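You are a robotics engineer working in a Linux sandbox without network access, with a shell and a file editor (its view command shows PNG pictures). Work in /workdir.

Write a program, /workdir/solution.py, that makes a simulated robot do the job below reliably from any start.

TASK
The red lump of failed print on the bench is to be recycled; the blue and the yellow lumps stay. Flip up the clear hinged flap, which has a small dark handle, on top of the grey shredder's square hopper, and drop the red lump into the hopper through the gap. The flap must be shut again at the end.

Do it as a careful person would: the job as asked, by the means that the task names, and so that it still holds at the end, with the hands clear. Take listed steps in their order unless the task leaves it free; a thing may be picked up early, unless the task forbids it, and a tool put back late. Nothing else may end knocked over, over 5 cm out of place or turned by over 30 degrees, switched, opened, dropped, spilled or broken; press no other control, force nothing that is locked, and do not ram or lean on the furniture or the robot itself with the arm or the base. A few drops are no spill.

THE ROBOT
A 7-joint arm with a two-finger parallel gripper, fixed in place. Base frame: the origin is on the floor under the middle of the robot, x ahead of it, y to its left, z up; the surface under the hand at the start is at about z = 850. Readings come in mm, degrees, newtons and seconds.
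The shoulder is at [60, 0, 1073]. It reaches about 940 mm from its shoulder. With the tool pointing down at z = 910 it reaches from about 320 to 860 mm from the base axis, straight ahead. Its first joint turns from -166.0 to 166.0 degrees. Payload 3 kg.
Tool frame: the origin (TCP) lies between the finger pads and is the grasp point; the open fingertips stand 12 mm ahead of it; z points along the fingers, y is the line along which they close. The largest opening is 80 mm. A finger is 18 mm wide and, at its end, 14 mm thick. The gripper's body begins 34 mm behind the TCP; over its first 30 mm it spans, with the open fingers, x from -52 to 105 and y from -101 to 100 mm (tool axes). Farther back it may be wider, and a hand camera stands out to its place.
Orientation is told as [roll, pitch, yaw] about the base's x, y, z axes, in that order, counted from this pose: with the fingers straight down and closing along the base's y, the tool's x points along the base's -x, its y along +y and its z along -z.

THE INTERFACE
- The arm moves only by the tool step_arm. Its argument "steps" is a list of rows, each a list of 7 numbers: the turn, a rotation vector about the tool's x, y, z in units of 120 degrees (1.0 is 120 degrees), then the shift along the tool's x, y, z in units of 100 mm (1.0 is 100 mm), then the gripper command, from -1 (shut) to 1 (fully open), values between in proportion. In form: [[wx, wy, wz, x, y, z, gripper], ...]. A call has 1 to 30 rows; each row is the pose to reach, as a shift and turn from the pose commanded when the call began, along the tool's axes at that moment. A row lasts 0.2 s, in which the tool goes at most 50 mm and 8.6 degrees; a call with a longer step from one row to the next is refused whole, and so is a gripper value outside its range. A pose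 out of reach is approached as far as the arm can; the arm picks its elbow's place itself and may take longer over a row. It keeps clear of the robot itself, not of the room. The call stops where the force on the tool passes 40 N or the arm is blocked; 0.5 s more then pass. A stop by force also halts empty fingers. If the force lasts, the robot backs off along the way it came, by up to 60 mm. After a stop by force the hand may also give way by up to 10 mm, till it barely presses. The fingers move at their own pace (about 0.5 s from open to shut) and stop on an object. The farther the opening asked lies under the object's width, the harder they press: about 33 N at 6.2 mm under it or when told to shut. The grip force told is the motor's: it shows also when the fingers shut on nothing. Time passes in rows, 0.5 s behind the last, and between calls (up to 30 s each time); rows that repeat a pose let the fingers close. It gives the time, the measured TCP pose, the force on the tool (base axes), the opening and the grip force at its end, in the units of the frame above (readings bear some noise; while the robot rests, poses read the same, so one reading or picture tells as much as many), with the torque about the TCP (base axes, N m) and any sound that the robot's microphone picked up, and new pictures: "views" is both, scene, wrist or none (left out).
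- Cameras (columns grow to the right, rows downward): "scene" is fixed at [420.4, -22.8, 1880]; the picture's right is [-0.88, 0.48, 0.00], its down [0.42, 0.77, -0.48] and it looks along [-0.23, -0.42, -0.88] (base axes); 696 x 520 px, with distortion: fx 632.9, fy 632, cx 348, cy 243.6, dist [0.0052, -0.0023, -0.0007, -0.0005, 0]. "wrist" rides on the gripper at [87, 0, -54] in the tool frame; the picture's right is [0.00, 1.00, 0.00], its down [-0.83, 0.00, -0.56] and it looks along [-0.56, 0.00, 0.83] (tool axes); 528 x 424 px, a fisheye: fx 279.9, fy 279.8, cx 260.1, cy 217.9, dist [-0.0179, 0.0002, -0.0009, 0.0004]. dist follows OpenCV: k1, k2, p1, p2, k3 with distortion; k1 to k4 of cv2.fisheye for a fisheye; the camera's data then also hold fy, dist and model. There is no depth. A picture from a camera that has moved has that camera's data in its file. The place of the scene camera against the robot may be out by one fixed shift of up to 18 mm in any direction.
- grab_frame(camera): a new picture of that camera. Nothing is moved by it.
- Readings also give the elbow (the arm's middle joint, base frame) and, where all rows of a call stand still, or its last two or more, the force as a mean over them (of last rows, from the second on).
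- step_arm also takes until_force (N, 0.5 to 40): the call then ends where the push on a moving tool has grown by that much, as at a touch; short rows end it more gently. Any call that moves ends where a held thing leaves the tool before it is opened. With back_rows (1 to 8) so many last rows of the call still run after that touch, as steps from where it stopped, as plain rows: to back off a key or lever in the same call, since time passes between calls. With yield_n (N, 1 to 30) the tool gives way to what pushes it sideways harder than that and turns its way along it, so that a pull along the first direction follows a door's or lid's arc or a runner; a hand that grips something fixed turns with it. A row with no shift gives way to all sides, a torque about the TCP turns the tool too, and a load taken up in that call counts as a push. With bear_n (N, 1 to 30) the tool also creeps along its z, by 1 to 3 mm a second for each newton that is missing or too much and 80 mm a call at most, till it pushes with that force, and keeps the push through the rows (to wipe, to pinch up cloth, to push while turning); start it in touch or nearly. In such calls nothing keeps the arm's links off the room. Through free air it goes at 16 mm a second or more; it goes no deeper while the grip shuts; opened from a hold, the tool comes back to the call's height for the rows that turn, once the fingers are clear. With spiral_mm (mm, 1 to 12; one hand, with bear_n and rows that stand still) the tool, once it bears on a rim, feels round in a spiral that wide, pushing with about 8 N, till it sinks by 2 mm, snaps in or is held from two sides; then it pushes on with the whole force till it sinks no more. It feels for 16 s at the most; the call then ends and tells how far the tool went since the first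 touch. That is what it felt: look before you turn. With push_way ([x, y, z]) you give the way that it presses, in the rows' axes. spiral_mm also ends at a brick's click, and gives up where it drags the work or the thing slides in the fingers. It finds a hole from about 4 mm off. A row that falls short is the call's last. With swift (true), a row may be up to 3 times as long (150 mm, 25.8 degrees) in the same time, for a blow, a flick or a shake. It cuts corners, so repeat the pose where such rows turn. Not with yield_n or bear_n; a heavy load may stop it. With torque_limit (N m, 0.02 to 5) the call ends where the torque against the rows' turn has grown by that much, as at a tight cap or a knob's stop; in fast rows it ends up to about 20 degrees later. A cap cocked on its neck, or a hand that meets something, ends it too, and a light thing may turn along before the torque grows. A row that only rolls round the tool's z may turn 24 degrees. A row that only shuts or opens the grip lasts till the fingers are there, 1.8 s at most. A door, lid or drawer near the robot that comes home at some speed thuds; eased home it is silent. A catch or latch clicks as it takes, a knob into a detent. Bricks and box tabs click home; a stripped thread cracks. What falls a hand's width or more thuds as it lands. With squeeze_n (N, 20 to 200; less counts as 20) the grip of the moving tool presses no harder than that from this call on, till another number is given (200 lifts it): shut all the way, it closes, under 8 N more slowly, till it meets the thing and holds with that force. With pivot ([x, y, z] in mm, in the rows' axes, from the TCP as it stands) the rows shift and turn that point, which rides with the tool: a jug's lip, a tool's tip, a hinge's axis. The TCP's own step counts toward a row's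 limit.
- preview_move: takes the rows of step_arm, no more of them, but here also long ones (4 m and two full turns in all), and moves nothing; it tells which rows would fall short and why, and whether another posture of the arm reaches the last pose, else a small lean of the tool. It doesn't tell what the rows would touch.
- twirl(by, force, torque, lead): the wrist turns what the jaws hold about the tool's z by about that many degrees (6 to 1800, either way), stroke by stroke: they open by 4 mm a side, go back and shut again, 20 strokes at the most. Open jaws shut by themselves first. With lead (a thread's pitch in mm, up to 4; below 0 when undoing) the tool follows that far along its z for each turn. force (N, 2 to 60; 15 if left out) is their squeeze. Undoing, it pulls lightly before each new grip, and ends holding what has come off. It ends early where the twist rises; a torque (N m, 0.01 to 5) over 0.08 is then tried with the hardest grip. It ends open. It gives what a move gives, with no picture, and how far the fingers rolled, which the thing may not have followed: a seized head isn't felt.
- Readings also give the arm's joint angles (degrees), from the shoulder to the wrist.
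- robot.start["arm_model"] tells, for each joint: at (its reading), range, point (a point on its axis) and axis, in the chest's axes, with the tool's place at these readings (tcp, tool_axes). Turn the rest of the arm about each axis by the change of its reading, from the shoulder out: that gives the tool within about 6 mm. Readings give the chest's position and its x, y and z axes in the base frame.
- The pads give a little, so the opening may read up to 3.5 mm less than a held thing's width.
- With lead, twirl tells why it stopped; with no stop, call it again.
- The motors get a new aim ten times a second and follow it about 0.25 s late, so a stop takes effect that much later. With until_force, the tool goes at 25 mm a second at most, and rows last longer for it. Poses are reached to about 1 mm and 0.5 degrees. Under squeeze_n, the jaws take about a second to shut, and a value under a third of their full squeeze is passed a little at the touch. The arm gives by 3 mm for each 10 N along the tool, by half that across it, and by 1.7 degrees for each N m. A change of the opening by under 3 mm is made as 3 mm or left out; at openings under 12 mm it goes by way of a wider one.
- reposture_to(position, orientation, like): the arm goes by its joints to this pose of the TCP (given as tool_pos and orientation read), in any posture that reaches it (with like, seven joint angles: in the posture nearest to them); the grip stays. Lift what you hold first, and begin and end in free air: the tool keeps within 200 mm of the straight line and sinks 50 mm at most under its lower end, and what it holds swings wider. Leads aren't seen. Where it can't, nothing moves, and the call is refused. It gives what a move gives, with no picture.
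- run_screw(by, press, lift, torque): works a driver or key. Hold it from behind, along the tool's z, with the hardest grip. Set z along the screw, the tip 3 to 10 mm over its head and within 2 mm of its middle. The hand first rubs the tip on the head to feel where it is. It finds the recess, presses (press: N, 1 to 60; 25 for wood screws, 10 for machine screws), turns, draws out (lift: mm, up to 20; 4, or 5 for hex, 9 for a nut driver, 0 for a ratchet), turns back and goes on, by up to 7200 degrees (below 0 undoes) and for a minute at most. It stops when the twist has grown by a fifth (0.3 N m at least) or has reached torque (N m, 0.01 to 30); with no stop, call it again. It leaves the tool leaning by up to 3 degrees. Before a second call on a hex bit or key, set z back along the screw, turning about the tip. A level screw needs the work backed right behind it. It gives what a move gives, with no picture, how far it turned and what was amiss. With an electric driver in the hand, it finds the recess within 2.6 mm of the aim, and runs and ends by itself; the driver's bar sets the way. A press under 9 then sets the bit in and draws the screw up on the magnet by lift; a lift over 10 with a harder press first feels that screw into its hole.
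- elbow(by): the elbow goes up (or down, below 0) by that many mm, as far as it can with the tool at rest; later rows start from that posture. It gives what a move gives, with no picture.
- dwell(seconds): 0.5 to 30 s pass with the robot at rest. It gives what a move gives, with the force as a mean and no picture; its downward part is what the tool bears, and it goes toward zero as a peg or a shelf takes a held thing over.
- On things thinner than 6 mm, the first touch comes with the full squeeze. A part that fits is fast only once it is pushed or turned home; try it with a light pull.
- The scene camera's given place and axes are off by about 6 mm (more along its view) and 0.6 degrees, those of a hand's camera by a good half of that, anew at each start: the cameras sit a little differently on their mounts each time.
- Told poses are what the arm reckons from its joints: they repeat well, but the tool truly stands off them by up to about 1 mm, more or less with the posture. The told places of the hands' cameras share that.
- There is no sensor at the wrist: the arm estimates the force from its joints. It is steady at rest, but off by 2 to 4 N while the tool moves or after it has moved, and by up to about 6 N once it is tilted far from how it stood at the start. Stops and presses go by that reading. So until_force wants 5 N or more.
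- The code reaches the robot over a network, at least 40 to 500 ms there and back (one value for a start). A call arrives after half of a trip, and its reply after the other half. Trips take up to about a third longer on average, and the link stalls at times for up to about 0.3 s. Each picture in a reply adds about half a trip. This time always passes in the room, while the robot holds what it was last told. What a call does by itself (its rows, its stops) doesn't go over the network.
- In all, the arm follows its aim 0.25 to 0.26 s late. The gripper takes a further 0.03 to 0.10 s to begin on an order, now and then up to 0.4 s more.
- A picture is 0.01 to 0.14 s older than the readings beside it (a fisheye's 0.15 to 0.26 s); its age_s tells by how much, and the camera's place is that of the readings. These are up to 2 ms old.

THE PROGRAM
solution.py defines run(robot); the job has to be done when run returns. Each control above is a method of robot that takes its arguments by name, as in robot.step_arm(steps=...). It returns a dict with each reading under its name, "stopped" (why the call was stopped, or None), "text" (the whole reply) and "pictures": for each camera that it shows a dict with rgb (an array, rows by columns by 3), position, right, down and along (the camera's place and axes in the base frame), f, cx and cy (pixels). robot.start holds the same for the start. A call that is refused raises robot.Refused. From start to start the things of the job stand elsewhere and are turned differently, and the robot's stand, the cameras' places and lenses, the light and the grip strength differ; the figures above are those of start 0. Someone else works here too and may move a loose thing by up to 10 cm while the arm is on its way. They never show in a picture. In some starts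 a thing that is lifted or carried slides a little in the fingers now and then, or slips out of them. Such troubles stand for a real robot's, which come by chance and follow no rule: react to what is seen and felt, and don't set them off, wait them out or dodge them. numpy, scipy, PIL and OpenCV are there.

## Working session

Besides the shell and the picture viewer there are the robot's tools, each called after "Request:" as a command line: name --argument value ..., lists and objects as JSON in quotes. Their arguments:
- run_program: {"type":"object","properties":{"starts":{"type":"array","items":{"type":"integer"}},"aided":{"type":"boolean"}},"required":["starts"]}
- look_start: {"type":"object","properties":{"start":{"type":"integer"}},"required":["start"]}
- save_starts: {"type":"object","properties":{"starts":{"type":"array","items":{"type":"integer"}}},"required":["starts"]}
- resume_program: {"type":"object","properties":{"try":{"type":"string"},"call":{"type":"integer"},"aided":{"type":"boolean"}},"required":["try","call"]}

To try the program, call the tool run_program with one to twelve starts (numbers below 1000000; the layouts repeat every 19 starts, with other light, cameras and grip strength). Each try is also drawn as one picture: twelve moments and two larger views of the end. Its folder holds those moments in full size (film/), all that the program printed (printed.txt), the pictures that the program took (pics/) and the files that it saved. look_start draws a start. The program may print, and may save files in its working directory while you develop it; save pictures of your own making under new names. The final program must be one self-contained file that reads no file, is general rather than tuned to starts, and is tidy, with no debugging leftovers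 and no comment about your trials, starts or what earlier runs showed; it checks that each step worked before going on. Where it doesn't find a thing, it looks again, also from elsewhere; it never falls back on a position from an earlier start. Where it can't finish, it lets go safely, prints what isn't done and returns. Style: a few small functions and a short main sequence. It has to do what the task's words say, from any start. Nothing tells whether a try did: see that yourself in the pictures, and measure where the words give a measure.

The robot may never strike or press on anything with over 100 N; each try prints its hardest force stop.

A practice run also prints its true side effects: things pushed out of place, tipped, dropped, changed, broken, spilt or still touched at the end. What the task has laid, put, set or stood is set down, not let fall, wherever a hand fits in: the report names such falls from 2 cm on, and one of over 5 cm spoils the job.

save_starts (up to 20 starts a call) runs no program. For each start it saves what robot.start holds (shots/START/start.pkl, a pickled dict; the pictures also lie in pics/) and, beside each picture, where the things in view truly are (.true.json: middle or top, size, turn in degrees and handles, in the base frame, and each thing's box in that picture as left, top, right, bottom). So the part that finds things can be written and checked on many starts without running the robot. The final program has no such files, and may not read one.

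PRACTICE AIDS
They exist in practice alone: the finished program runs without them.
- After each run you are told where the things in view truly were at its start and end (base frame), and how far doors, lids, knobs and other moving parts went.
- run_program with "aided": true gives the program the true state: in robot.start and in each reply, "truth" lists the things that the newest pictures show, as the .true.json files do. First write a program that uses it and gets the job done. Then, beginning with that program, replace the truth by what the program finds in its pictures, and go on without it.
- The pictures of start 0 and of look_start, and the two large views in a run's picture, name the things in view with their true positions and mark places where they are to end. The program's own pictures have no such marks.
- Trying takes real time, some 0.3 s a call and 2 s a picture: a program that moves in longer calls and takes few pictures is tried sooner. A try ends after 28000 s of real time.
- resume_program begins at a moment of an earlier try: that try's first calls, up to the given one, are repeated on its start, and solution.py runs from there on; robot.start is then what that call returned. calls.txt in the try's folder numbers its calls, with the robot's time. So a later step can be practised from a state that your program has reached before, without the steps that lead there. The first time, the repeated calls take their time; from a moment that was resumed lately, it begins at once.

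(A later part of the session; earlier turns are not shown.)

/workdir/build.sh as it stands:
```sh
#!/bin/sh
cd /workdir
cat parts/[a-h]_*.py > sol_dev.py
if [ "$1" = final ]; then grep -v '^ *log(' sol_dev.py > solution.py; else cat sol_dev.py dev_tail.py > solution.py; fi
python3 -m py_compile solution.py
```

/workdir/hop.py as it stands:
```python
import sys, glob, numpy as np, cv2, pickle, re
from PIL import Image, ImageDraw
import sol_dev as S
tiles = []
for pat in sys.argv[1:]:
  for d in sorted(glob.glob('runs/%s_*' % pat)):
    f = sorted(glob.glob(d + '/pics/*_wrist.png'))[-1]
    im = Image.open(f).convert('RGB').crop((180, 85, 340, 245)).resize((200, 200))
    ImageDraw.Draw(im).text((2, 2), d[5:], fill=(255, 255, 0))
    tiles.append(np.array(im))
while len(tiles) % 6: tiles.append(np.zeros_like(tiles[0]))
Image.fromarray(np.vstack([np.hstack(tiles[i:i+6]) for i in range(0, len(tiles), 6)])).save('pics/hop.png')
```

Request:
run_program --starts '[10012,10013,10014,10015,10016,10017,10018,20019,20020,20021,20022,20023]' --aided false

```text
start 10012: the program ran to its end; ended at 96 s after 58 calls; force stops 0; side effects: none; picture: runs/036_start10012/film.png
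truly, at the start (base frame, mm): failed print middle [620.0, 313.0, 863.0], turned -63.0 degrees; shredder hopper top [350.0, 500.0, 1015.0], turned 0.0 degrees; shredder lid middle [350.0, 496.0, 1101.0], turned to -0.0 degrees (shut 0.0, open 100.0); plastic shredder run button middle [178.0, 417.0, 980.0], slid to -0.0 (shut 0.0, open 3.0); plastic shredder power switch middle [228.0, 415.0, 975.0], turned to 7.0 degrees (shut -7.0, open 7.0); rear shredder rotor middle [350.0, 526.0, 995.0], turned to 0.0 degrees (shut 0.0, open 360.0); front shredder rotor middle [350.0, 474.0, 995.0], turned to 0.0 degrees (shut 0.0, open 360.0)
truly, at the end (base frame, mm): failed print middle [359.0, 500.0, 1024.0], turned -130.0 degrees; shredder lid middle [350.0, 496.0, 1101.0], turned to -0.0 degrees (shut 0.0, open 100.0); plastic shredder power switch middle [228.0, 415.0, 975.0], turned to 7.0 degrees (shut -7.0, open 7.0); rear shredder rotor middle [350.0, 526.0, 995.0], turned to -0.0 degrees (shut 0.0, open 360.0); plastic shredder run button middle [178.0, 417.0, 980.0], slid to -0.0 (shut 0.0, open 3.0); failed print middle [345.0, 350.0, 863.0], turned 140.0 degrees; flake cup middle [350.0, 500.0, 891.0], turned 0.0 degrees; failed print middle [295.0, 290.0, 863.0], turned -170.0 degrees
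truly, parts that move: shredder lid turns from 0 (shut) to 100 (open) degrees: -0 at the start, -0 to 78.5 on the way, -0 at the end; plastic shredder run button slides from 0 (shut) to 3 (open) mm: -0 at the start, -0 to -0 on the way, -0 at the end; plastic shredder power switch turns from -7 (shut) to 7 (open) degrees: 7 at the start, 7 to 7 on the way, 7 at the end; rear shredder rotor turns from 0 (shut) to 360 (open) degrees: 0 at the start, 0 to 0 on the way, -0 at the end; front shredder rotor turns from 0 (shut) to 360 (open) degrees: 0 at the start, 0 to 0 on the way, 0 at the end; filament extruder heater switch turns from -7 (shut) to 7 (open) degrees: -7 at the start, -7 to -7 on the way, -7 at the end; filament extruder auger switch turns from -7 (shut) to 7 (open) degrees: -7 at the start, -7 to -7 on the way, -7 at the end

start 10013: the program ran to its end; ended at 101 s after 62 calls; force stops 0; side effects: none; picture: runs/036_start10013/film.png
truly, at the start (base frame, mm): failed print middle [511.0, -287.0, 863.0], turned 126.0 degrees; shredder hopper top [250.0, -450.0, 1015.0], turned 180.0 degrees; shredder lid middle [250.0, -446.0, 1101.0], turned to -0.0 degrees (shut 0.0, open 100.0); rear shredder rotor middle [250.0, -476.0, 995.0], turned to 0.0 degrees (shut 0.0, open 360.0); front shredder rotor middle [250.0, -424.0, 995.0], turned to 0.0 degrees (shut 0.0, open 360.0)
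truly, at the end (base frame, mm): failed print middle [260.0, -478.0, 1034.0], turned -3.0 degrees; shredder lid middle [250.0, -446.0, 1101.0], turned to -0.0 degrees (shut 0.0, open 100.0); front shredder rotor middle [250.0, -424.0, 995.0], turned to 0.0 degrees (shut 0.0, open 360.0); plastic shredder power switch middle [372.0, -365.0, 975.0], turned to 7.0 degrees (shut -7.0, open 7.0); rear shredder rotor middle [250.0, -476.0, 995.0], turned to -0.0 degrees (shut 0.0, open 360.0); plastic shredder run button middle [422.0, -367.0, 980.0], slid to -0.0 (shut 0.0, open 3.0); flake cup middle [250.0, -450.0, 891.0], turned 180.0 degrees; failed print middle [401.0, -300.0, 863.0], turned -40.0 degrees
truly, parts that move: shredder lid turns from 0 (shut) to 100 (open) degrees: -0 at the start, -0 to 84.9 on the way, -0 at the end; rear shredder rotor turns from 0 (shut) to 360 (open) degrees: 0 at the start, 0 to 0 on the way, -0 at the end; front shredder rotor turns from 0 (shut) to 360 (open) degrees: 0 at the start, 0 to 0 on the way, 0 at the end; plastic shredder power switch turns from -7 (shut) to 7 (open) degrees: 7 at the start, 7 to 7 on the way, 7 at the end; plastic shredder run button slides from 0 (shut) to 3 (open) mm: -0 at the start, -0 to -0 on the way, -0 at the end

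start 10014: the program ran to its end; ended at 105 s after 63 calls; force stops 0; side effects: none; picture: runs/036_start10014/film.png
truly, at the start (base frame, mm): failed print middle [308.0, 257.0, 863.0], turned -35.0 degrees; shredder hopper top [500.0, 300.0, 1015.0], turned -90.0 degrees; shredder lid middle [496.0, 300.0, 1101.0], turned to -0.0 degrees (shut 0.0, open 100.0); rear shredder rotor middle [526.0, 300.0, 995.0], turned to 0.0 degrees (shut 0.0, open 360.0); front shredder rotor middle [474.0, 300.0, 995.0], turned to 0.0 degrees (shut 0.0, open 360.0); plastic shredder power switch middle [415.0, 422.0, 975.0], turned to 7.0 degrees (shut -7.0, open 7.0); plastic shredder run button middle [417.0, 472.0, 980.0], slid to -0.0 (shut 0.0, open 3.0)
truly, at the end (base frame, mm): failed print middle [500.0, 303.0, 1024.0], turned -139.0 degrees; shredder lid middle [496.0, 300.0, 1101.0], turned to -0.0 degrees (shut 0.0, open 100.0); plastic shredder power switch middle [415.0, 422.0, 975.0], turned to 7.0 degrees (shut -7.0, open 7.0); rear shredder rotor middle [526.0, 300.0, 995.0], turned to -0.0 degrees (shut 0.0, open 360.0); plastic shredder run button middle [417.0, 472.0, 980.0], slid to -0.0 (shut 0.0, open 3.0); flake cup middle [500.0, 300.0, 891.0], turned -90.0 degrees; failed print middle [350.0, 385.0, 863.0], turned 50.0 degrees
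truly, parts that move: shredder lid turns from 0 (shut) to 100 (open) degrees: -0 at the start, -0 to 84.7 on the way, -0 at the end; rear shredder rotor turns from 0 (shut) to 360 (open) degrees: 0 at the start, 0 to 0 on the way, -0 at the end; front shredder rotor turns from 0 (shut) to 360 (open) degrees: 0 at the start, 0 to 0 on the way, -0 at the end; plastic shredder power switch turns from -7 (shut) to 7 (open) degrees: 7 at the start, 7 to 7 on the way, 7 at the end; plastic shredder run button slides from 0 (shut) to 3 (open) mm: -0 at the start, -0 to -0 on the way, -0 at the end

start 10015: the program ran to its end; ended at 109 s after 59 calls; force stops 0; side effects: none; picture: runs/036_start10015/film.png
truly, at the start (base frame, mm): failed print middle [243.0, 208.0, 863.0], turned 106.0 degrees; shredder hopper top [450.0, 300.0, 1015.0], turned -90.0 degrees; shredder lid middle [446.0, 300.0, 1101.0], turned to -0.0 degrees (shut 0.0, open 100.0); front shredder rotor middle [424.0, 300.0, 995.0], turned to 0.0 degrees (shut 0.0, open 360.0); plastic shredder power switch middle [365.0, 422.0, 975.0], turned to 7.0 degrees (shut -7.0, open 7.0); plastic shredder run button middle [367.0, 472.0, 980.0], slid to -0.0 (shut 0.0, open 3.0)
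truly, at the end (base frame, mm): failed print middle [450.0, 297.0, 1024.0], turned -39.0 degrees; shredder hopper top [450.0, 300.0, 1015.0], turned -90.0 degrees; shredder lid middle [446.0, 300.0, 1101.0], turned to -0.0 degrees (shut 0.0, open 100.0); front shredder rotor middle [424.0, 300.0, 995.0], turned to 0.0 degrees (shut 0.0, open 360.0); plastic shredder power switch middle [365.0, 422.0, 975.0], turned to 7.0 degrees (shut -7.0, open 7.0); rear shredder rotor middle [476.0, 300.0, 995.0], turned to 0.0 degrees (shut 0.0, open 360.0); plastic shredder run button middle [367.0, 472.0, 980.0], slid to -0.0 (shut 0.0, open 3.0); failed print middle [300.0, 308.0, 863.0], turned 50.0 degrees; flake cup middle [450.0, 300.0, 891.0], turned -90.0 degrees; failed print middle [240.0, 358.0, 863.0], turned 100.0 degrees
truly, parts that move: shredder lid turns from 0 (shut) to 100 (open) degrees: -0 at the start, -0 to 85.3 on the way, -0 at the end; front shredder rotor turns from 0 (shut) to 360 (open) degrees: 0 at the start, 0 to 0 on the way, 0 at the end; plastic shredder power switch turns from -7 (shut) to 7 (open) degrees: 7 at the start, 7 to 7 on the way, 7 at the end; plastic shredder run button slides from 0 (shut) to 3 (open) mm: -0 at the start, -0 to -0 on the way, -0 at the end; rear shredder rotor turns from 0 (shut) to 360 (open) degrees: 0 at the start, 0 to 0 on the way, 0 at the end

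start 10016: the program ran to its end; ended at 104 s after 57 calls; force stops 0; side effects: none; picture: runs/036_start10016/film.png
truly, at the start (base frame, mm): failed print middle [632.0, 404.0, 863.0], turned 61.0 degrees; shredder hopper top [350.0, 600.0, 1015.0], turned 0.0 degrees
truly, at the end (base frame, mm): failed print middle [313.0, 600.0, 1024.0], turned -48.0 degrees; shredder lid middle [350.0, 596.0, 1101.0], turned to -0.0 degrees (shut 0.0, open 100.0); plastic shredder power switch middle [228.0, 515.0, 975.0], turned to 7.0 degrees (shut -7.0, open 7.0); rear shredder rotor middle [350.0, 626.0, 995.0], turned to 0.0 degrees (shut 0.0, open 360.0); plastic shredder run button middle [178.0, 517.0, 980.0], slid to -0.0 (shut 0.0, open 3.0); failed print middle [345.0, 450.0, 863.0], turned 140.0 degrees; flake cup middle [350.0, 600.0, 891.0], turned 0.0 degrees; failed print middle [295.0, 390.0, 863.0], turned -170.0 degrees; toy boat middle [236.0, 861.0, 1477.0], turned 17.0 degrees
truly, parts that move: shredder lid turns from 0 (shut) to 100 (open) degrees: -0 at the start, -0 to 70 on the way, -0 at the end; front shredder rotor turns from 0 (shut) to 360 (open) degrees: 0 at the start, 0 to 0 on the way, -0 at the end; plastic shredder power switch turns from -7 (shut) to 7 (open) degrees: 7 at the start, 7 to 7 on the way, 7 at the end; rear shredder rotor turns from 0 (shut) to 360 (open) degrees: 0 at the start, 0 to 0 on the way, 0 at the end; plastic shredder run button slides from 0 (shut) to 3 (open) mm: -0 at the start, -0 to -0 on the way, -0 at the end; filament extruder heater switch turns from -7 (shut) to 7 (open) degrees: -7 at the start, -7 to -7 on the way, -7 at the end; filament extruder auger switch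 turns from -7 (shut) to 7 (open) degrees: -7 at the start, -7 to -7 on the way, -7 at the end

start 10017: the program ran to its end; ended at 113 s after 57 calls; force stops 0; side effects: none; picture: runs/036_start10017/film.png
truly, at the start (base frame, mm): failed print middle [192.0, -239.0, 863.0], turned -76.0 degrees; shredder hopper top [530.0, -177.0, 1015.0], turned -135.0 degrees; shredder lid middle [527.0, -173.0, 1101.0], turned to -0.0 degrees (shut 0.0, open 100.0)
truly, at the end (base frame, mm): failed print middle [522.0, -186.0, 1024.0], turned -85.0 degrees; shredder lid middle [527.0, -173.0, 1101.0], turned to -0.0 degrees (shut 0.0, open 100.0); front shredder rotor middle [512.0, -158.0, 995.0], turned to -0.0 degrees (shut 0.0, open 360.0); plastic shredder power switch middle [556.0, -30.0, 975.0], turned to 7.0 degrees (shut -7.0, open 7.0); rear shredder rotor middle [549.0, -195.0, 995.0], turned to 0.0 degrees (shut 0.0, open 360.0); plastic shredder run button middle [593.0, 4.0, 980.0], slid to -0.0 (shut 0.0, open 3.0); failed print middle [675.0, -383.0, 1463.0], turned -134.0 degrees; failed print middle [426.0, -68.0, 863.0], turned 5.0 degrees; flake cup middle [530.0, -177.0, 891.0], turned -135.0 degrees; failed print middle [419.0, 9.0, 863.0], turned 55.0 degrees
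truly, parts that move: shredder lid turns from 0 (shut) to 100 (open) degrees: -0 at the start, -0 to 84.9 on the way, -0 at the end; front shredder rotor turns from 0 (shut) to 360 (open) degrees: 0 at the start, 0 to 0 on the way, -0 at the end; plastic shredder power switch turns from -7 (shut) to 7 (open) degrees: 7 at the start, 7 to 7 on the way, 7 at the end; plastic shredder run button slides from 0 (shut) to 3 (open) mm: -0 at the start, -0 to -0 on the way, -0 at the end; rear shredder rotor turns from 0 (shut) to 360 (open) degrees: 0 at the start, 0 to 0 on the way, 0 at the end; filament extruder heater switch turns from -7 (shut) to 7 (open) degrees: -7 at the start, -7 to -7 on the way, -7 at the end; filament extruder auger switch turns from -7 (shut) to 7 (open) degrees: -7 at the start, -7 to -7 on the way, -7 at the end

start 10018: the program ran to its end; ended at 104 s after 61 calls; force stops 1, the hardest at 40 N; side effects: none; picture: runs/036_start10018/film.png
truly, at the start (base frame, mm): failed print middle [45.0, 727.0, 863.0], turned -107.0 degrees; shredder hopper top [177.0, 742.0, 1015.0], turned -45.0 degrees; shredder lid middle [174.0, 739.0, 1101.0], turned to -0.0 degrees (shut 0.0, open 100.0); front shredder rotor middle [159.0, 724.0, 995.0], turned to 0.0 degrees (shut 0.0, open 360.0); plastic shredder power switch middle [30.0, 768.0, 975.0], turned to 7.0 degrees (shut -7.0, open 7.0)
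truly, at the end (base frame, mm): failed print middle [197.0, 721.0, 1024.0], turned 6.0 degrees; shredder hopper top [177.0, 742.0, 1015.0], turned -45.0 degrees; shredder lid middle [174.0, 739.0, 1101.0], turned to -0.0 degrees (shut 0.0, open 100.0); front shredder rotor middle [159.0, 724.0, 995.0], turned to 0.0 degrees (shut 0.0, open 360.0); plastic shredder power switch middle [30.0, 768.0, 975.0], turned to 7.0 degrees (shut -7.0, open 7.0); rear shredder rotor middle [195.0, 761.0, 995.0], turned to -0.0 degrees (shut 0.0, open 360.0); plastic shredder run button middle [-3.0, 805.0, 980.0], slid to -0.0 (shut 0.0, open 3.0); flake cup middle [177.0, 742.0, 891.0], turned -45.0 degrees
truly, parts that move: shredder lid turns from 0 (shut) to 100 (open) degrees: -0 at the start, -0 to 60.8 on the way, -0 at the end; front shredder rotor turns from 0 (shut) to 360 (open) degrees: 0 at the start, 0 to 0 on the way, 0 at the end; plastic shredder power switch turns from -7 (shut) to 7 (open) degrees: 7 at the start, 7 to 7 on the way, 7 at the end; rear shredder rotor turns from 0 (shut) to 360 (open) degrees: 0 at the start, 0 to 0 on the way, -0 at the end; plastic shredder run button slides from 0 (shut) to 3 (open) mm: -0 at the start, -0 to -0 on the way, -0 at the end

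start 20019: the program ran to its end; ended at 108 s after 62 calls; force stops 0; side effects: none; picture: runs/036_start20019/film.png
truly, at the start (base frame, mm): failed print middle [360.0, 579.0, 863.0], turned -48.0 degrees; shredder lid middle [598.0, 456.0, 1101.0], turned to -0.0 degrees (shut 0.0, open 100.0); plastic shredder power switch middle [454.0, 485.0, 975.0], turned to 7.0 degrees (shut -7.0, open 7.0); plastic shredder run button middle [421.0, 522.0, 980.0], slid to -0.0 (shut 0.0, open 3.0); front shredder rotor middle [583.0, 441.0, 995.0], turned to 0.0 degrees (shut 0.0, open 360.0)
truly, at the end (base frame, mm): failed print middle [607.0, 489.0, 1034.0], turned 1.0 degrees; shredder lid middle [598.0, 456.0, 1101.0], turned to -0.0 degrees (shut 0.0, open 100.0); plastic shredder power switch middle [454.0, 485.0, 975.0], turned to 7.0 degrees (shut -7.0, open 7.0); rear shredder rotor middle [620.0, 478.0, 995.0], turned to 0.0 degrees (shut 0.0, open 360.0); plastic shredder run button middle [421.0, 522.0, 980.0], slid to -0.0 (shut 0.0, open 3.0); flake cup middle [601.0, 459.0, 891.0], turned -45.0 degrees
truly, parts that move: shredder lid turns from 0 (shut) to 100 (open) degrees: -0 at the start, -0 to 60.9 on the way, -0 at the end; plastic shredder power switch turns from -7 (shut) to 7 (open) degrees: 7 at the start, 7 to 7 on the way, 7 at the end; plastic shredder run button slides from 0 (shut) to 3 (open) mm: -0 at the start, -0 to -0 on the way, -0 at the end; front shredder rotor turns from 0 (shut) to 360 (open) degrees: 0 at the start, 0 to 0 on the way, -0 at the end; rear shredder rotor turns from 0 (shut) to 360 (open) degrees: 0 at the start, 0 to 0 on the way, 0 at the end

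start 20020: the program ran to its end; ended at 120 s after 59 calls; force stops 0; side effects: none; picture: runs/036_start20020/film.png
truly, at the start (base frame, mm): failed print middle [197.0, 259.0, 863.0], turned -155.0 degrees; shredder hopper top [450.0, 300.0, 1015.0], turned -90.0 degrees; shredder lid middle [446.0, 300.0, 1101.0], turned to -0.0 degrees (shut 0.0, open 100.0)
truly, at the end (base frame, mm): failed print middle [450.0, 265.0, 1024.0], turned 37.0 degrees; shredder hopper top [450.0, 300.0, 1015.0], turned -90.0 degrees; shredder lid middle [446.0, 300.0, 1101.0], turned to -0.0 degrees (shut 0.0, open 100.0); front shredder rotor middle [424.0, 300.0, 995.0], turned to -0.0 degrees (shut 0.0, open 360.0); plastic shredder power switch middle [365.0, 422.0, 975.0], turned to 7.0 degrees (shut -7.0, open 7.0); rear shredder rotor middle [476.0, 300.0, 995.0], turned to -0.0 degrees (shut 0.0, open 360.0); plastic shredder run button middle [367.0, 472.0, 980.0], slid to -0.0 (shut 0.0, open 3.0); flake cup middle [450.0, 300.0, 891.0], turned -90.0 degrees; failed print middle [300.0, 387.0, 863.0], turned 50.0 degrees
truly, parts that move: shredder lid turns from 0 (shut) to 100 (open) degrees: -0 at the start, -0 to 84.4 on the way, -0 at the end; rear shredder rotor turns from 0 (shut) to 360 (open) degrees: 0 at the start, 0 to 0 on the way, -0 at the end; front shredder rotor turns from 0 (shut) to 360 (open) degrees: 0 at the start, 0 to 0 on the way, -0 at the end; plastic shredder power switch turns from -7 (shut) to 7 (open) degrees: 7 at the start, 7 to 7 on the way, 7 at the end; plastic shredder run button slides from 0 (shut) to 3 (open) mm: -0 at the start, -0 to -0 on the way, -0 at the end

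start 20021: the program ran to its end; ended at 103 s after 60 calls; force stops 0; side effects: none; picture: runs/036_start20021/film.png
truly, at the start (base frame, mm): failed print middle [299.0, 395.0, 863.0], turned -22.0 degrees; shredder hopper top [450.0, 250.0, 1015.0], turned -90.0 degrees; test cube middle [699.0, 80.0, 1462.0], turned -108.0 degrees; failed print middle [698.0, 206.0, 1463.0], turned -89.0 degrees; test cube middle [697.0, 257.0, 1462.0], turned -87.0 degrees; shredder lid middle [446.0, 250.0, 1101.0], turned to -0.0 degrees (shut 0.0, open 100.0); toy boat middle [711.0, 363.0, 1477.0], turned -73.0 degrees
truly, at the end (base frame, mm): failed print middle [448.0, 254.0, 1025.0], turned -66.0 degrees; shredder hopper top [450.0, 250.0, 1015.0], turned -90.0 degrees; shredder lid middle [446.0, 250.0, 1101.0], turned to -0.0 degrees (shut 0.0, open 100.0); front shredder rotor middle [424.0, 250.0, 995.0], turned to 0.0 degrees (shut 0.0, open 360.0); plastic shredder power switch middle [365.0, 372.0, 975.0], turned to 7.0 degrees (shut -7.0, open 7.0); rear shredder rotor middle [476.0, 250.0, 995.0], turned to 0.0 degrees (shut 0.0, open 360.0); plastic shredder run button middle [367.0, 422.0, 980.0], slid to -0.0 (shut 0.0, open 3.0); test cube middle [697.0, 257.0, 1462.0], turned -87.0 degrees; failed print middle [698.0, 206.0, 1463.0], turned -89.0 degrees; failed print middle [300.0, 299.0, 863.0], turned 50.0 degrees; flake cup middle [450.0, 250.0, 891.0], turned -90.0 degrees; failed print middle [240.0, 349.0, 863.0], turned 100.0 degrees; toy boat middle [711.0, 363.0, 1477.0], turned -73.0 degrees
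truly, parts that move: shredder lid turns from 0 (shut) to 100 (open) degrees: -0 at the start, -0 to 85.2 on the way, -0 at the end; front shredder rotor turns from 0 (shut) to 360 (open) degrees: 0 at the start, 0 to 0 on the way, 0 at the end; rear shredder rotor turns from 0 (shut) to 360 (open) degrees: 0 at the start, 0 to 0 on the way, 0 at the end; plastic shredder power switch turns from -7 (shut) to 7 (open) degrees: 7 at the start, 7 to 7 on the way, 7 at the end; plastic shredder run button slides from 0 (shut) to 3 (open) mm: -0 at the start, -0 to -0 on the way, -0 at the end

start 20022: the program ran to its end; ended at 96 s after 59 calls; force stops 0; side effects: none; picture: runs/036_start20022/film.png
truly, at the start (base frame, mm): failed print middle [444.0, -48.0, 863.0], turned 115.0 degrees; shredder hopper top [530.0, -106.0, 1015.0], turned -135.0 degrees; shredder lid middle [527.0, -103.0, 1101.0], turned to -0.0 degrees (shut 0.0, open 100.0); rear shredder rotor middle [549.0, -124.0, 995.0], turned to 0.0 degrees (shut 0.0, open 360.0); front shredder rotor middle [512.0, -87.0, 995.0], turned to 0.0 degrees (shut 0.0, open 360.0)
truly, at the end (base frame, mm): failed print middle [532.0, -96.0, 1028.0], turned 51.0 degrees; shredder hopper top [530.0, -106.0, 1015.0], turned -135.0 degrees; shredder lid middle [527.0, -103.0, 1101.0], turned to -0.0 degrees (shut 0.0, open 100.0); front shredder rotor middle [512.0, -87.0, 995.0], turned to 0.1 degrees (shut 0.0, open 360.0); plastic shredder power switch middle [556.0, 41.0, 975.0], turned to 7.0 degrees (shut -7.0, open 7.0); rear shredder rotor middle [549.0, -124.0, 995.0], turned to -0.0 degrees (shut 0.0, open 360.0); plastic shredder run button middle [593.0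, 75.0, 980.0], slid to -0.0 (shut 0.0, open 3.0); flake cup middle [530.0, -106.0, 891.0], turned -135.0 degrees; failed print middle [477.0, 53.0, 863.0], turned 5.0 degrees; failed print middle [470.0, 131.0, 863.0], turned 55.0 degrees
truly, parts that move: shredder lid turns from 0 (shut) to 100 (open) degrees: -0 at the start, -0 to 84.4 on the way, -0 at the end; rear shredder rotor turns from 0 (shut) to 360 (open) degrees: 0 at the start, 0 to 0 on the way, -0 at the end; front shredder rotor turns from 0 (shut) to 360 (open) degrees: 0 at the start, 0 to 0.1 on the way, 0.1 at the end; plastic shredder power switch turns from -7 (shut) to 7 (open) degrees: 7 at the start, 7 to 7 on the way, 7 at the end; plastic shredder run button slides from 0 (shut) to 3 (open) mm: -0 at the start, -0 to -0 on the way, -0 at the end

start 20023: the program ran to its end; ended at 121 s after 69 calls; force stops 0; side effects: none; picture: runs/036_start20023/film.png
truly, at the start (base frame, mm): failed print middle [570.0, 460.0, 863.0], turned -11.0 degrees; shredder hopper top [700.0, 250.0, 1015.0], turned -90.0 degrees
truly, at the end (base frame, mm): failed print middle [700.0, 247.0, 1024.0], turned 39.0 degrees; shredder lid middle [696.0, 250.0, 1101.0], turned to -0.0 degrees (shut 0.0, open 100.0); plastic shredder power switch middle [615.0, 372.0, 975.0], turned to 7.0 degrees (shut -7.0, open 7.0); rear shredder rotor middle [726.0, 250.0, 995.0], turned to 0.0 degrees (shut 0.0, open 360.0); plastic shredder run button middle [617.0, 422.0, 980.0], slid to -0.0 (shut 0.0, open 3.0); flake cup middle [700.0, 250.0, 891.0], turned -90.0 degrees; failed print middle [550.0, 337.0, 863.0], turned 50.0 degrees
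truly, parts that move: shredder lid turns from 0 (shut) to 100 (open) degrees: -0 at the start, -0 to 63.8 on the way, -0 at the end; front shredder rotor turns from 0 (shut) to 360 (open) degrees: 0 at the start, 0 to 0 on the way, 0 at the end; plastic shredder power switch turns from -7 (shut) to 7 (open) degrees: 7 at the start, 7 to 7 on the way, 7 at the end; rear shredder rotor turns from 0 (shut) to 360 (open) degrees: 0 at the start, 0 to 0 on the way, 0 at the end; plastic shredder run button slides from 0 (shut) to 3 (open) mm: -0 at the start, -0 to -0 on the way, -0 at the end
```

```bash
cd /workdir && wc -c runs/035_*/printed.txt | tail -13; cut -c1-170 runs/035_start10001/calls.txt | sed -n '18,52p'
```

```text
0 runs/035_start10000/printed.txt
0 runs/035_start10001/printed.txt
0 runs/035_start10002/printed.txt
0 runs/035_start10003/printed.txt
0 runs/035_start10004/printed.txt
0 runs/035_start10005/printed.txt
0 runs/035_start10006/printed.txt
0 runs/035_start10007/printed.txt
0 runs/035_start10008/printed.txt
0 runs/035_start10009/printed.txt
0 runs/035_start10010/printed.txt
0 runs/035_start10011/printed.txt
0 total
18 30.6 s step_arm
19 31.9 s step_arm
20 37.5 s step_arm
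21 39.2 s step_arm
22 40.6 s step_arm
23 43.8 s step_arm
24 45.6 s reposture_to
25 47.6 s reposture_to
26 49.6 s reposture_to
27 51.6 s reposture_to
28 52.9 s reposture_to
29 54.2 s dwell
30 54.4 s grab_frame
31 56.0 s step_arm
32 58.9 s step_arm
33 60.2 s step_arm
34 62.0 s step_arm
35 65.5 s reposture_to
36 67.5 s reposture_to
37 69.4 s reposture_to
38 71.4 s reposture_to
39 73.3 s reposture_to
40 75.2 s reposture_to
41 77.2 s reposture_to
42 79.2 s reposture_to
43 80.6 s step_arm
44 84.2 s step_arm
45 85.5 s step_arm
46 87.4 s step_arm
47 88.8 s step_arm
48 90.7 s reposture_to
49 92.2 s dwell
50 92.5 s grab_frame
51 94.6 s step_arm
52 96.4 s reposture_to
```

```bash
cd /workdir && cat runs/036_*/printed.txt | wc -c; tail -14 runs/036_start10018/calls.txt | cut -c1-200; ls runs/036_start10018; echo; awk '{printf "%s:%s ", $2, substr($4,1,4)}' runs/036_start20023/calls.txt; echo; python3 hop.py 035 036
```

```text
0
48 82.3 s reposture_to
49 83.8 s reposture_to
50 86.4 s step_arm
51 87.6 s step_arm
52 92.5 s step_arm
53 93.9 s step_arm
54 94.8 s step_arm
55 95.6 s step_arm
56 96.7 s step_arm
57 98.0 s step_arm
58 99.2 s step_arm
59 100.7 s step_arm
60 102.2 s reposture_to
61 103.7 s reposture_to
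calls.txt
film
film.png
pics
printed.txt
solution.py

2.9:repo 4.2:dwel 4.3:grab 7.0:repo 8.7:repo 10.5:repo 11.7:dwel 11.9:grab 13.6:repo 15.2:repo 16.4:dwel 16.6:grab 21.8:step 23.4:repo 25.1:repo 26.7:repo 29.3:step 30.6:step 36.1:step 37.3:step 38.8:step 41.7:step 43.6:repo 45.5:repo 47.4:repo 49.3:repo 50.5:dwel 50.7:grab 52.1:step 54.8:step 56.5:step 58.2:step 61.7:repo 63.1:repo 64.3:step 65.7:step 67.0:step 69.1:step 70.6:step 71.8:step 74.0:step 75.5:step 76.8:step 79.0:step 81.7:step 82.9:step 84.6:step 86.1:step 87.5:repo 89.0:repo 90.2:dwel 90.4:grab 92.6:step 93.7:repo 95.3:repo 97.0:repo 98.6:repo 101.2:step 102.5:step 107.3:step 108.8:step 109.7:step 110.5:step 112.7:step 113.9:step 115.7:step 117.3:repo 119.0:repo 120.7:repo 
```

View /workdir/runs/036_start10018/film.png

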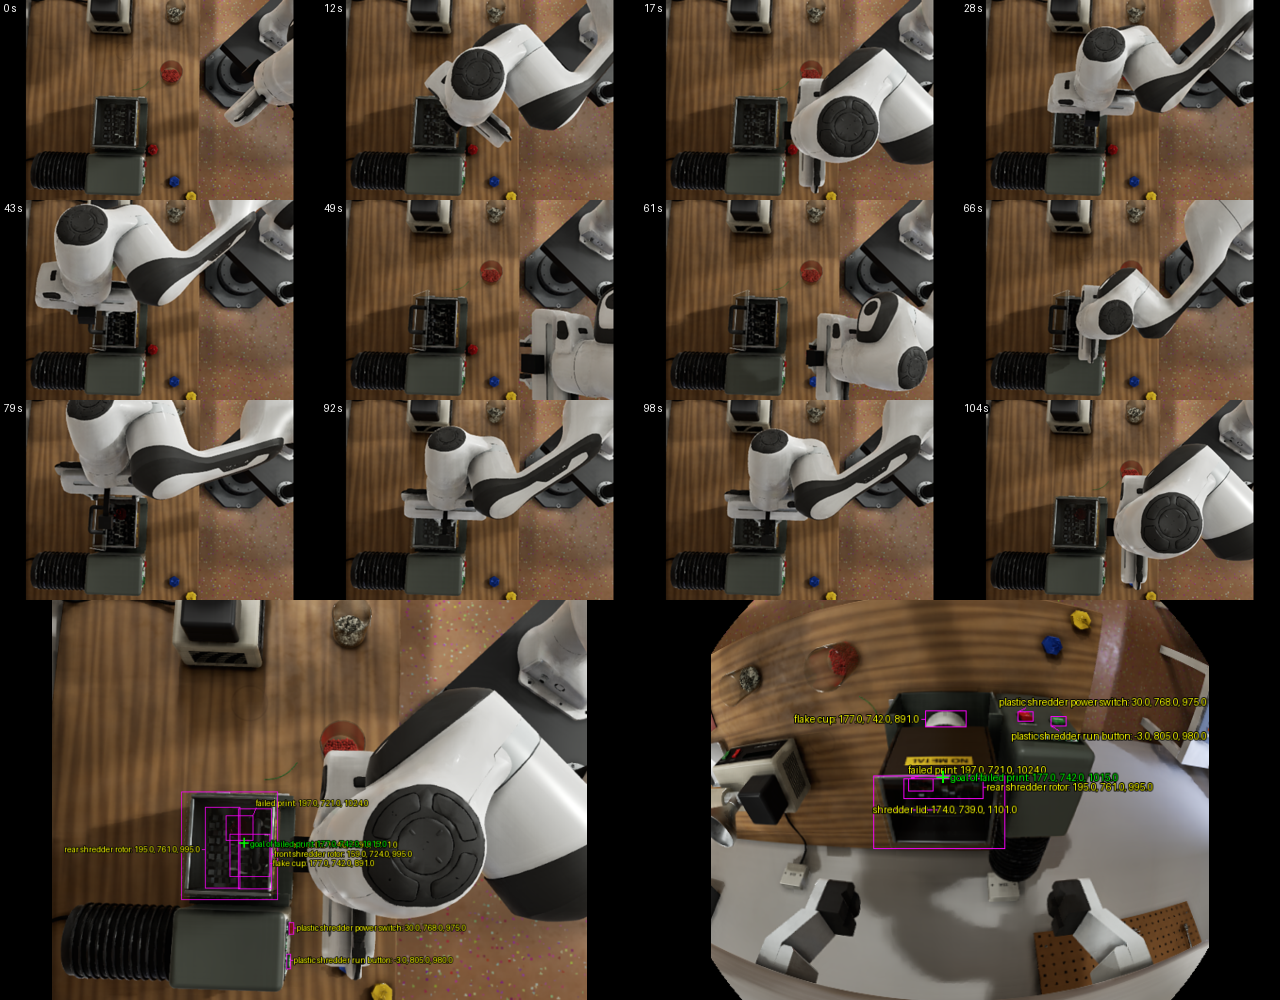

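```bash
cd /workdir && cp solution.py final_v1.py && ./build.sh
```

```text
(no output)
```

Request:
run_program --starts '[20023,10018]' --aided true

```text
start 20023: the program ran to its end; ended at 172 s after 106 calls; force stops 0; side effects: none; picture: runs/037_start20023/film.png
truly, at the start (base frame, mm): failed print middle [570.0, 460.0, 863.0], turned -11.0 degrees; shredder hopper top [700.0, 250.0, 1015.0], turned -90.0 degrees
truly, at the end (base frame, mm): failed print middle [700.0, 213.0, 1024.0], turned -143.0 degrees; shredder lid middle [696.0, 250.0, 1101.0], turned to -0.0 degrees (shut 0.0, open 100.0); plastic shredder power switch middle [615.0, 372.0, 975.0], turned to 7.0 degrees (shut -7.0, open 7.0); rear shredder rotor middle [726.0, 250.0, 995.0], turned to -0.0 degrees (shut 0.0, open 360.0); plastic shredder run button middle [617.0, 422.0, 980.0], slid to -0.0 (shut 0.0, open 3.0); flake cup middle [700.0, 250.0, 891.0], turned -90.0 degrees; failed print middle [550.0, 337.0, 863.0], turned 50.0 degrees
truly, parts that move: shredder lid turns from 0 (shut) to 100 (open) degrees: -0 at the start, -0 to 63.7 on the way, -0 at the end; front shredder rotor turns from 0 (shut) to 360 (open) degrees: 0 at the start, 0 to 0 on the way, 0 at the end; rear shredder rotor turns from 0 (shut) to 360 (open) degrees: 0 at the start, 0 to 0 on the way, -0 at the end; plastic shredder power switch turns from -7 (shut) to 7 (open) degrees: 7 at the start, 7 to 7 on the way, 7 at the end; plastic shredder run button slides from 0 (shut) to 3 (open) mm: -0 at the start, -0 to -0 on the way, -0 at the end; filament extruder heater switch turns from -7 (shut) to 7 (open) degrees: -7 at the start, -7 to -7 on the way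, -7 at the end

start 10018: the program ran to its end; ended at 105 s after 61 calls; force stops 0; side effects: none; picture: runs/037_start10018/film.png
truly, at the start (base frame, mm): failed print middle [45.0, 727.0, 863.0], turned -107.0 degrees; shredder hopper top [177.0, 742.0, 1015.0], turned -45.0 degrees; shredder lid middle [174.0, 739.0, 1101.0], turned to -0.0 degrees (shut 0.0, open 100.0); front shredder rotor middle [159.0, 724.0, 995.0], turned to 0.0 degrees (shut 0.0, open 360.0); plastic shredder power switch middle [30.0, 768.0, 975.0], turned to 7.0 degrees (shut -7.0, open 7.0)
truly, at the end (base frame, mm): failed print middle [165.0, 755.0, 1024.0], turned 82.0 degrees; shredder hopper top [177.0, 742.0, 1015.0], turned -45.0 degrees; shredder lid middle [174.0, 739.0, 1101.0], turned to -0.0 degrees (shut 0.0, open 100.0); front shredder rotor middle [159.0, 724.0, 995.0], turned to -0.0 degrees (shut 0.0, open 360.0); plastic shredder power switch middle [30.0, 768.0, 975.0], turned to 7.0 degrees (shut -7.0, open 7.0); rear shredder rotor middle [195.0, 761.0, 995.0], turned to 0.0 degrees (shut 0.0, open 360.0); plastic shredder run button middle [-3.0, 805.0, 980.0], slid to -0.0 (shut 0.0, open 3.0); flake cup middle [177.0, 742.0, 891.0], turned -45.0 degrees
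truly, parts that move: shredder lid turns from 0 (shut) to 100 (open) degrees: -0 at the start, -0 to 61 on the way, -0 at the end; front shredder rotor turns from 0 (shut) to 360 (open) degrees: 0 at the start, 0 to 0 on the way, -0 at the end; plastic shredder power switch turns from -7 (shut) to 7 (open) degrees: 7 at the start, 7 to 7 on the way, 7 at the end; rear shredder rotor turns from 0 (shut) to 360 (open) degrees: 0 at the start, 0 to 0 on the way, 0 at the end; plastic shredder run button slides from 0 (shut) to 3 (open) mm: -0 at the start, -0 to -0 on the way, -0 at the end
```

```bash
cd /workdir && sed -n '28,140p' runs/037_start20023/log.txt | cut -c1-230
```

```text
   26 repo 47.3 [537.6, 465.2, 960.5] F [1.1, 0.7, 0.6] gap 54.5 0.0  [63.7] 
lump [-209.1 -129.   859. ] [-210.4 -131.3  859. ] axes [-0.2 -0.9 -0.3] [ 0.1  0.3 -0.9] [19.  18.2] {'blue': array([ -88.2, -151.9]), 'flakes': array([ 189.5, -156.6]), 'pellets': array([ 433.1, -169.5]), 'yellow': array([-137.3
   29 step 50.2 [554.5, 463.0, 914.2] F [-0.6, 0.5, 0.3] gap 54.5 0.0  [63.7] 
   30 step 52.9 [571.9, 459.4, 867.4] F [-1.2, 1.7, 0.8] gap 54.5 0.0  [63.7] 
   31 step 54.6 [571.7, 459.4, 867.0] F [-1.3, 1.5, 0.7] gap 29.1 39.2  [63.7] 
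   32 step 56.3 [537.9, 465.5, 961.2] F [-0.4, 0.5, -1.6] gap 27.9 34.9  [63.7] 
route 47 215 3 179
   33 repo 60.4 [539.8, 250.7, 1179.9] F [1.1, 0.1, 0.5] gap 26.4 37.4  [63.7] 
   34 repo 61.7 [642.6, 249.9, 1175.6] F [-1.6, 0.3, -0.5] gap 25.8 36.3  [63.7] 
   35 step 63.0 [663.6, 249.8, 1126.0] F [1.2, -0.1, 14.1] gap 25.8 35.4  [63.7] 
   36 step 64.5 [670.2, 249.0, 1116.0] F [-0.6, 0.9, -0.3] gap 26.0 37.0 stopped in row 2: the force on the tool changed by as much as was asked; the commanded pos [63.7] ["stopped in row 2: the force on the tool changed by as muc
   37 step 65.9 [642.1, 250.9, 1177.1] F [-0.7, 0.2, -0.8] gap 26.0 36.3  [63.7] 
RETRY dropping the red lump into the hopper the way down is blocked
route 32 23 2 50
   38 step 68.2 [664.9, 251.0, 1131.8] F [4.0, 2.4, 19.5] gap 26.0 37.0  [63.7] 
   39 step 69.3 [665.8, 250.5, 1124.3] F [-1.3, -0.7, 0.3] gap 26.0 36.5 stopped in row 1: the force on the tool changed by as much as was asked; the commanded pos [63.7] ["stopped in row 1: the force on the tool changed by as muc
   40 step 70.6 [641.8, 250.0, 1175.9] F [0.7, 1.6, -1.8] gap 26.0 36.3  [63.7] 
RETRY dropping the red lump into the hopper the way down is blocked
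route 32 25 2 52
   41 repo 72.4 [642.1, 250.1, 1174.7] F [-0.1, 0.8, -0.6] gap 26.0 36.9  [63.7] 
   42 step 73.7 [662.9, 250.6, 1123.0] F [-1.2, 1.4, 8.3] gap 26.0 36.9  [63.7] 
   43 step 75.2 [668.6, 250.4, 1118.3] F [-1.3, 1.0, 0.2] gap 26.2 37.2 stopped in row 2: the force on the tool changed by as much as was asked; the commanded pos [63.7] ["stopped in row 2: the force on the tool changed by as much
   44 step 76.4 [642.2, 250.8, 1176.0] F [0.0, 0.8, -1.2] gap 26.2 37.6  [63.7] 
RETRY dropping the red lump into the hopper the way down is blocked
route 32 23 2 51
   45 step 78.6 [663.0, 250.4, 1122.2] F [-0.4, 0.9, 5.1] gap 26.2 37.4  [63.7] 
   46 step 79.9 [663.6, 250.5, 1119.3] F [-1.6, 0.5, -0.6] gap 16.7 0.0 stopped in row 1: the force on the tool changed by as much as was asked; the commanded pos [63.7] ["stopped in row 1: the force on the tool changed by as much
   47 step 81.2 [641.5, 249.7, 1175.5] F [0.1, 0.0, -0.8] gap 0.0 30.7  [63.7] ['heard: thud']
route 28 23 3 93
   48 step 82.8 [641.6, 249.6, 1175.8] F [-0.5, 0.1, -0.6] gap 80.0 0.0  [63.7] 
   49 repo 84.2 [640.2, 250.6, 1299.5] F [1.5, -0.2, 0.3] gap 80.0 0.1  [63.7] 
   50 repo 85.7 [654.9, 249.8, 1254.6] F [-0.5, 1.4, 0.1] gap 80.0 0.1  [63.7] 
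route 22 22 3 106
   53 repo 89.0 [648.1, 225.5, 1273.5] F [-1.0, 0.7, -0.7] gap 80.0 0.0  [63.7] 
   54 repo 90.5 [639.8, 204.7, 1300.3] F [-1.4, 1.2, 0.3] gap 80.0 0.0  [63.7] 
   55 repo 91.5 [683.7, 204.7, 1250.0] F [-1.6, -0.9, 1.0] gap 80.0 0.1  [63.7] 
RETRY dropping the red lump into the hopper the red lump isn't seen in the hopper
route 41 91 4 166
   58 step 95.8 [684.3, 204.6, 1249.3] F [-0.9, -1.4, 0.3] gap 54.0 0.1  [63.7] 
   59 repo 96.9 [640.2, 205.4, 1300.3] F [-1.0, 1.5, -1.4] gap 54.0 0.1  [63.7] 
   60 repo 98.9 [480.6, 467.1, 1179.5] F [0.4, 0.9, 0.9] gap 54.0 0.1  [63.7] 
   61 repo 100.4 [535.9, 467.1, 961.2] F [-0.6, -0.1, -0.3] gap 54.0 0.0  [63.7] 
lump [-210.4 -131.3  859. ] None axes [-0.2 -0.9 -0.3] [ 0.1  0.3 -0.9] [19.  20.3] {'blue': array([ -88.7, -152.1]), 'flakes': array([ 189.5, -156.6]), 'pellets': array([ 433.1, -169.5]), 'yellow': array([-137.5, -211. ])}
route 44 1 2 92
   64 step 103.7 [535.7, 467.1, 961.3] F [-0.5, 0.1, -0.2] gap 80.0 0.1  [63.7] 
   65 repo 105.8 [466.9, 250.6, 1182.3] F [-0.1, 1.2, 0.0] gap 80.0 0.0  [63.7] 
route 29 13 3 128
   68 step 109.8 [467.1, 250.9, 1182.0] F [0.1, 0.9, 0.0] gap 54.0 0.1  [63.7] 
   69 repo 111.5 [486.6, 214.1, 1044.5] F [-1.7, 1.7, 2.0] gap 54.0 0.3  [63.7] 
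   70 repo 113.3 [480.1, 197.1, 930.8] F [-1.4, 0.1, 0.4] gap 54.0 0.2  [63.7] 
   71 repo 114.3 [518.1, 196.2, 930.8] F [-2.6, 1.0, -0.3] gap 54.0 0.1  [63.7] 
lump [ 125.  -140.4  859. ] [ 125.  -141.8  859. ] axes [0.6 0.3 0.8] [ 0.7  0.4 -0.6] [2.8 3.8] {'blue': array([ -86.3, -150.5]), 'flakes': array([ 196.6, -157.9]), 'pellets': array([ 432.7, -168.5]), 'yellow': array([-136.1, -21
   74 step 117.2 [537.6, 162.5, 898.8] F [-2.4, 1.9, 1.2] gap 54.0 0.0  [63.7] 
   75 step 119.8 [556.6, 130.0, 867.2] F [-2.2, 1.5, 0.5] gap 54.0 0.1  [63.7] 
   76 step 121.1 [556.5, 130.1, 867.2] F [-1.9, 1.2, 1.4] gap 34.2 39.1  [63.7] 
   77 step 122.6 [518.8, 196.3, 931.1] F [-1.9, 0.7, 0.2] gap 34.0 37.9  [63.7] 
route 32 126 3 209
   78 repo 125.9 [533.0, 227.2, 1037.3] F [-1.0, 1.0, -0.9] gap 34.0 37.9  [63.7] 
   79 repo 127.9 [540.1, 250.1, 1176.0] F [0.5, 1.6, -0.3] gap 34.0 37.9  [63.7] 
   80 repo 129.2 [642.7, 250.5, 1175.3] F [-1.1, 1.0, 1.0] gap 34.0 38.1  [63.7] 
   81 step 130.5 [663.6, 249.5, 1118.8] F [-1.6, 0.6, -0.2] gap 34.0 37.4  [63.7] 
   82 step 133.2 [680.2, 250.6, 1071.7] F [-1.0, 0.3, 1.8] gap 34.0 37.8  [63.7] 
   83 step 134.5 [680.1, 250.6, 1071.8] F [-1.1, 0.3, 1.9] gap 48.1 0.0  [63.7] 
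   84 step 136.1 [642.7, 250.5, 1174.5] F [-0.8, 0.5, -0.9] gap 48.1 0.0  [63.7] 
route 28 23 3 93
   85 step 137.6 [642.0, 250.1, 1175.5] F [-0.8, 1.3, -0.3] gap 80.0 0.2  [63.7] 
   86 repo 139.0 [640.4, 250.4, 1299.9] F [-0.9, 1.3, -1.6] gap 80.0 0.1  [63.7] 
   87 repo 140.4 [653.9, 250.4, 1254.4] F [-0.4, 0.5, 1.7] gap 80.0 0.1  [63.7] 
route 22 32 3 166
   90 step 144.0 [654.0, 250.3, 1254.3] F [-0.2, 0.5, 1.5] gap 22.0 0.0  [63.7] 
   91 repo 145.6 [651.0, 247.6, 1270.1] F [-2.5, 0.8, -1.2] gap 22.0 0.1  [63.7] 
   92 repo 147.2 [646.0, 245.3, 1284.7] F [-0.4, 1.1, -0.6] gap 22.0 0.0  [63.7] 
   93 repo 148.8 [640.3, 241.5, 1299.5] F [-0.4, 1.5, -0.1] gap 22.0 0.0  [63.7] 
   94 repo 150.3 [738.3, 241.4, 1257.1] F [-0.5, 1.8, -0.3] gap 22.0 0.0  [63.7] 
   95 step 152.9 [745.7, 249.1, 1210.2] F [-0.6, -0.1, 1.6] gap 22.0 0.0  [63.7] 
   96 step 154.2 [745.6, 249.0, 1210.3] F [-1.1, -0.4, 1.6] gap 9.7 39.1  [63.5] 
   97 step 159.1 [663.3, 249.1, 1145.2] F [-1.3, -1.6, 5.0] gap 9.5 38.7  [6.1] 
flap 6.585481422350561
   98 step 160.5 [660.6, 249.3, 1137.4] F [4.2, -0.5, 8.0] gap 9.5 39.2  [1.9] 
flap 2.3299521392116738
   99 step 161.4 [660.5, 249.3, 1137.1] F [3.8, -0.6, 9.8] gap 9.5 39.3  [1.7] 
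flap 2.1667115158728727
   100 step 162.3 [659.4, 249.1, 1134.1] F [3.1, 0.9, 8.7] gap 9.5 38.8  [-0.0] ['heard: click']
flap 0.5198523745408217
   101 step 164.0 [659.4, 249.1, 1134.1] F [0.4, 2.0, 0.7] gap 22.4 0.0  [-0.0] 
   102 step 165.0 [650.1, 241.3, 1177.8] F [-0.1, 1.3, -0.2] gap 22.4 0.1  [-0.0] 
route 30 1 2 120
   103 step 166.6 [650.2, 241.5, 1177.7] F [-0.1, 1.4, -0.3] gap 79.6 0.1  [-0.0] 
   104 repo 168.2 [621.9, 257.8, 1217.2] F [0.0, 1.2, -0.2] gap 79.6 0.0  [-0.0] 
   105 repo 169.9 [592.1, 267.1, 1255.2] F [0.6, 1.0, -0.1] gap 79.6 0.2  [-0.0] 
   106 repo 171.6 [560.0, 270.9, 1292.9] F [-0.4, 0.1, -2.7] gap 79.6 0.0  [-0.0] 
```

View /workdir/runs/037_start20023/film.png

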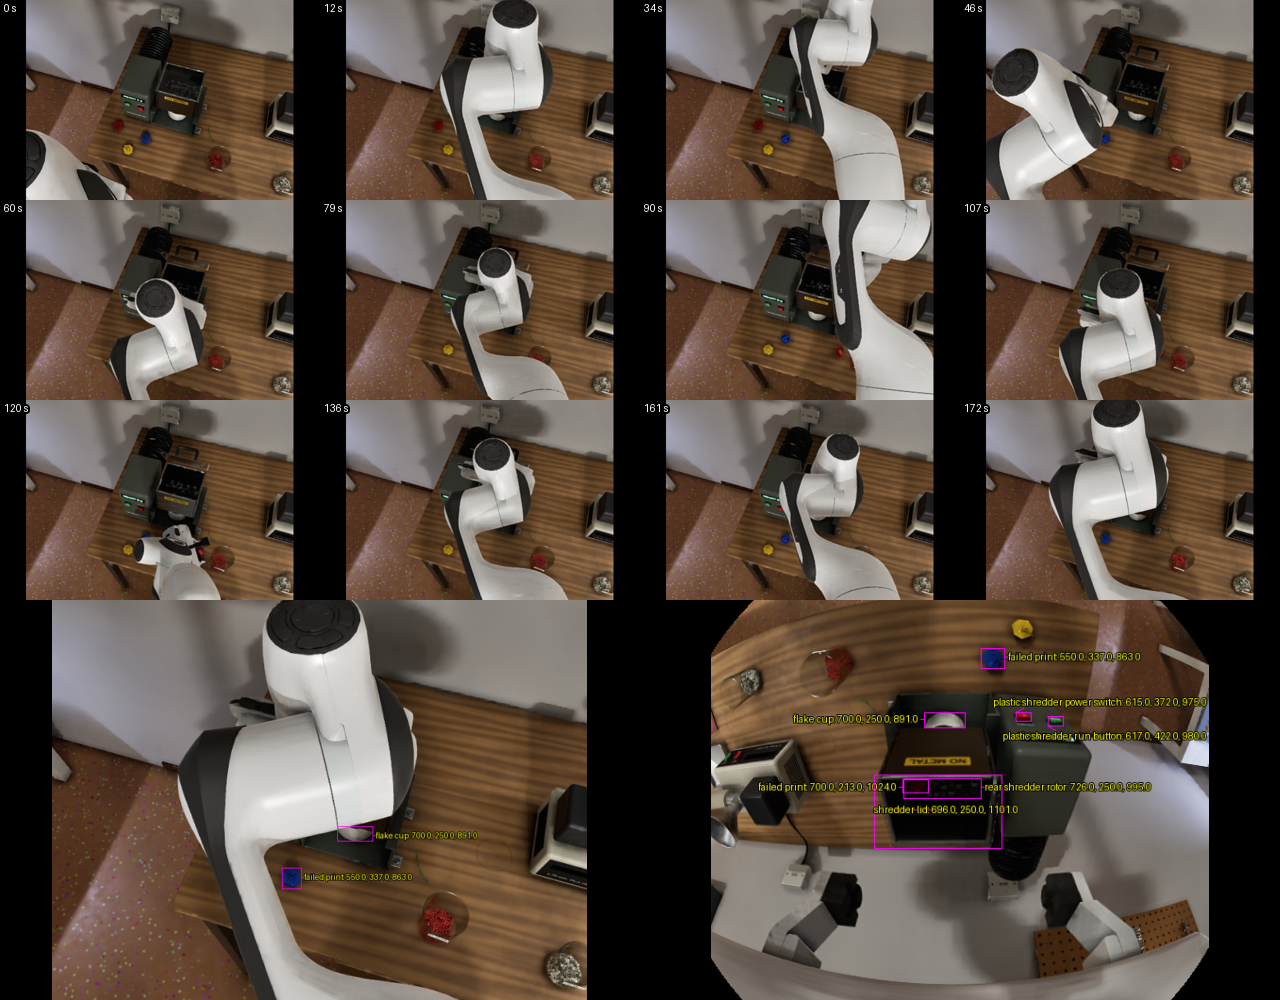

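```bash
cd /workdir && cat dev_tail_watch.py | tail -22; cat > solution.py <<'EOF'
def run(robot):
    robot.dwell(seconds=0.6)
    r = robot.grab_frame(camera="wrist")
    print(r["tool_pos"], r["finger_gap"], r.get("truth"))
    robot.grab_frame(camera="scene")
EOF
```

```text
def run(robot):
    try:
        _run(_Spy(robot))
    finally:
        open("log.txt", "w").write("\n".join(_lines) + "\n")
        _pickle.dump(_calls, open("calls.pkl", "wb"))

_spy_get = _Spy.__getattr__
def _watch(self, name):
    inner = _spy_get(self, name)
    def call(**kw):
        r = inner(**kw)
        if name in ("reposture_to", "step_arm") and 15 < r["finger_gap"] < 44 and r["grasp_force"] > 10:
            g = self._r.grab_frame(camera="wrist")
            axes = turn("xyz", r["orientation"]) @ DOWN
            for t in g["truth"]:
                if t["name"] == "failed print":
                    off = (np.array(t["centre"]) - r["tool_pos"]) @ axes
                    if np.linalg.norm(off) < 40: log("HELD", off, r["finger_gap"], {k: v for k, v in t.items() if k not in ("name", "box", "centre")})
        return r
    return call
_Spy.__getattr__ = _watch
```

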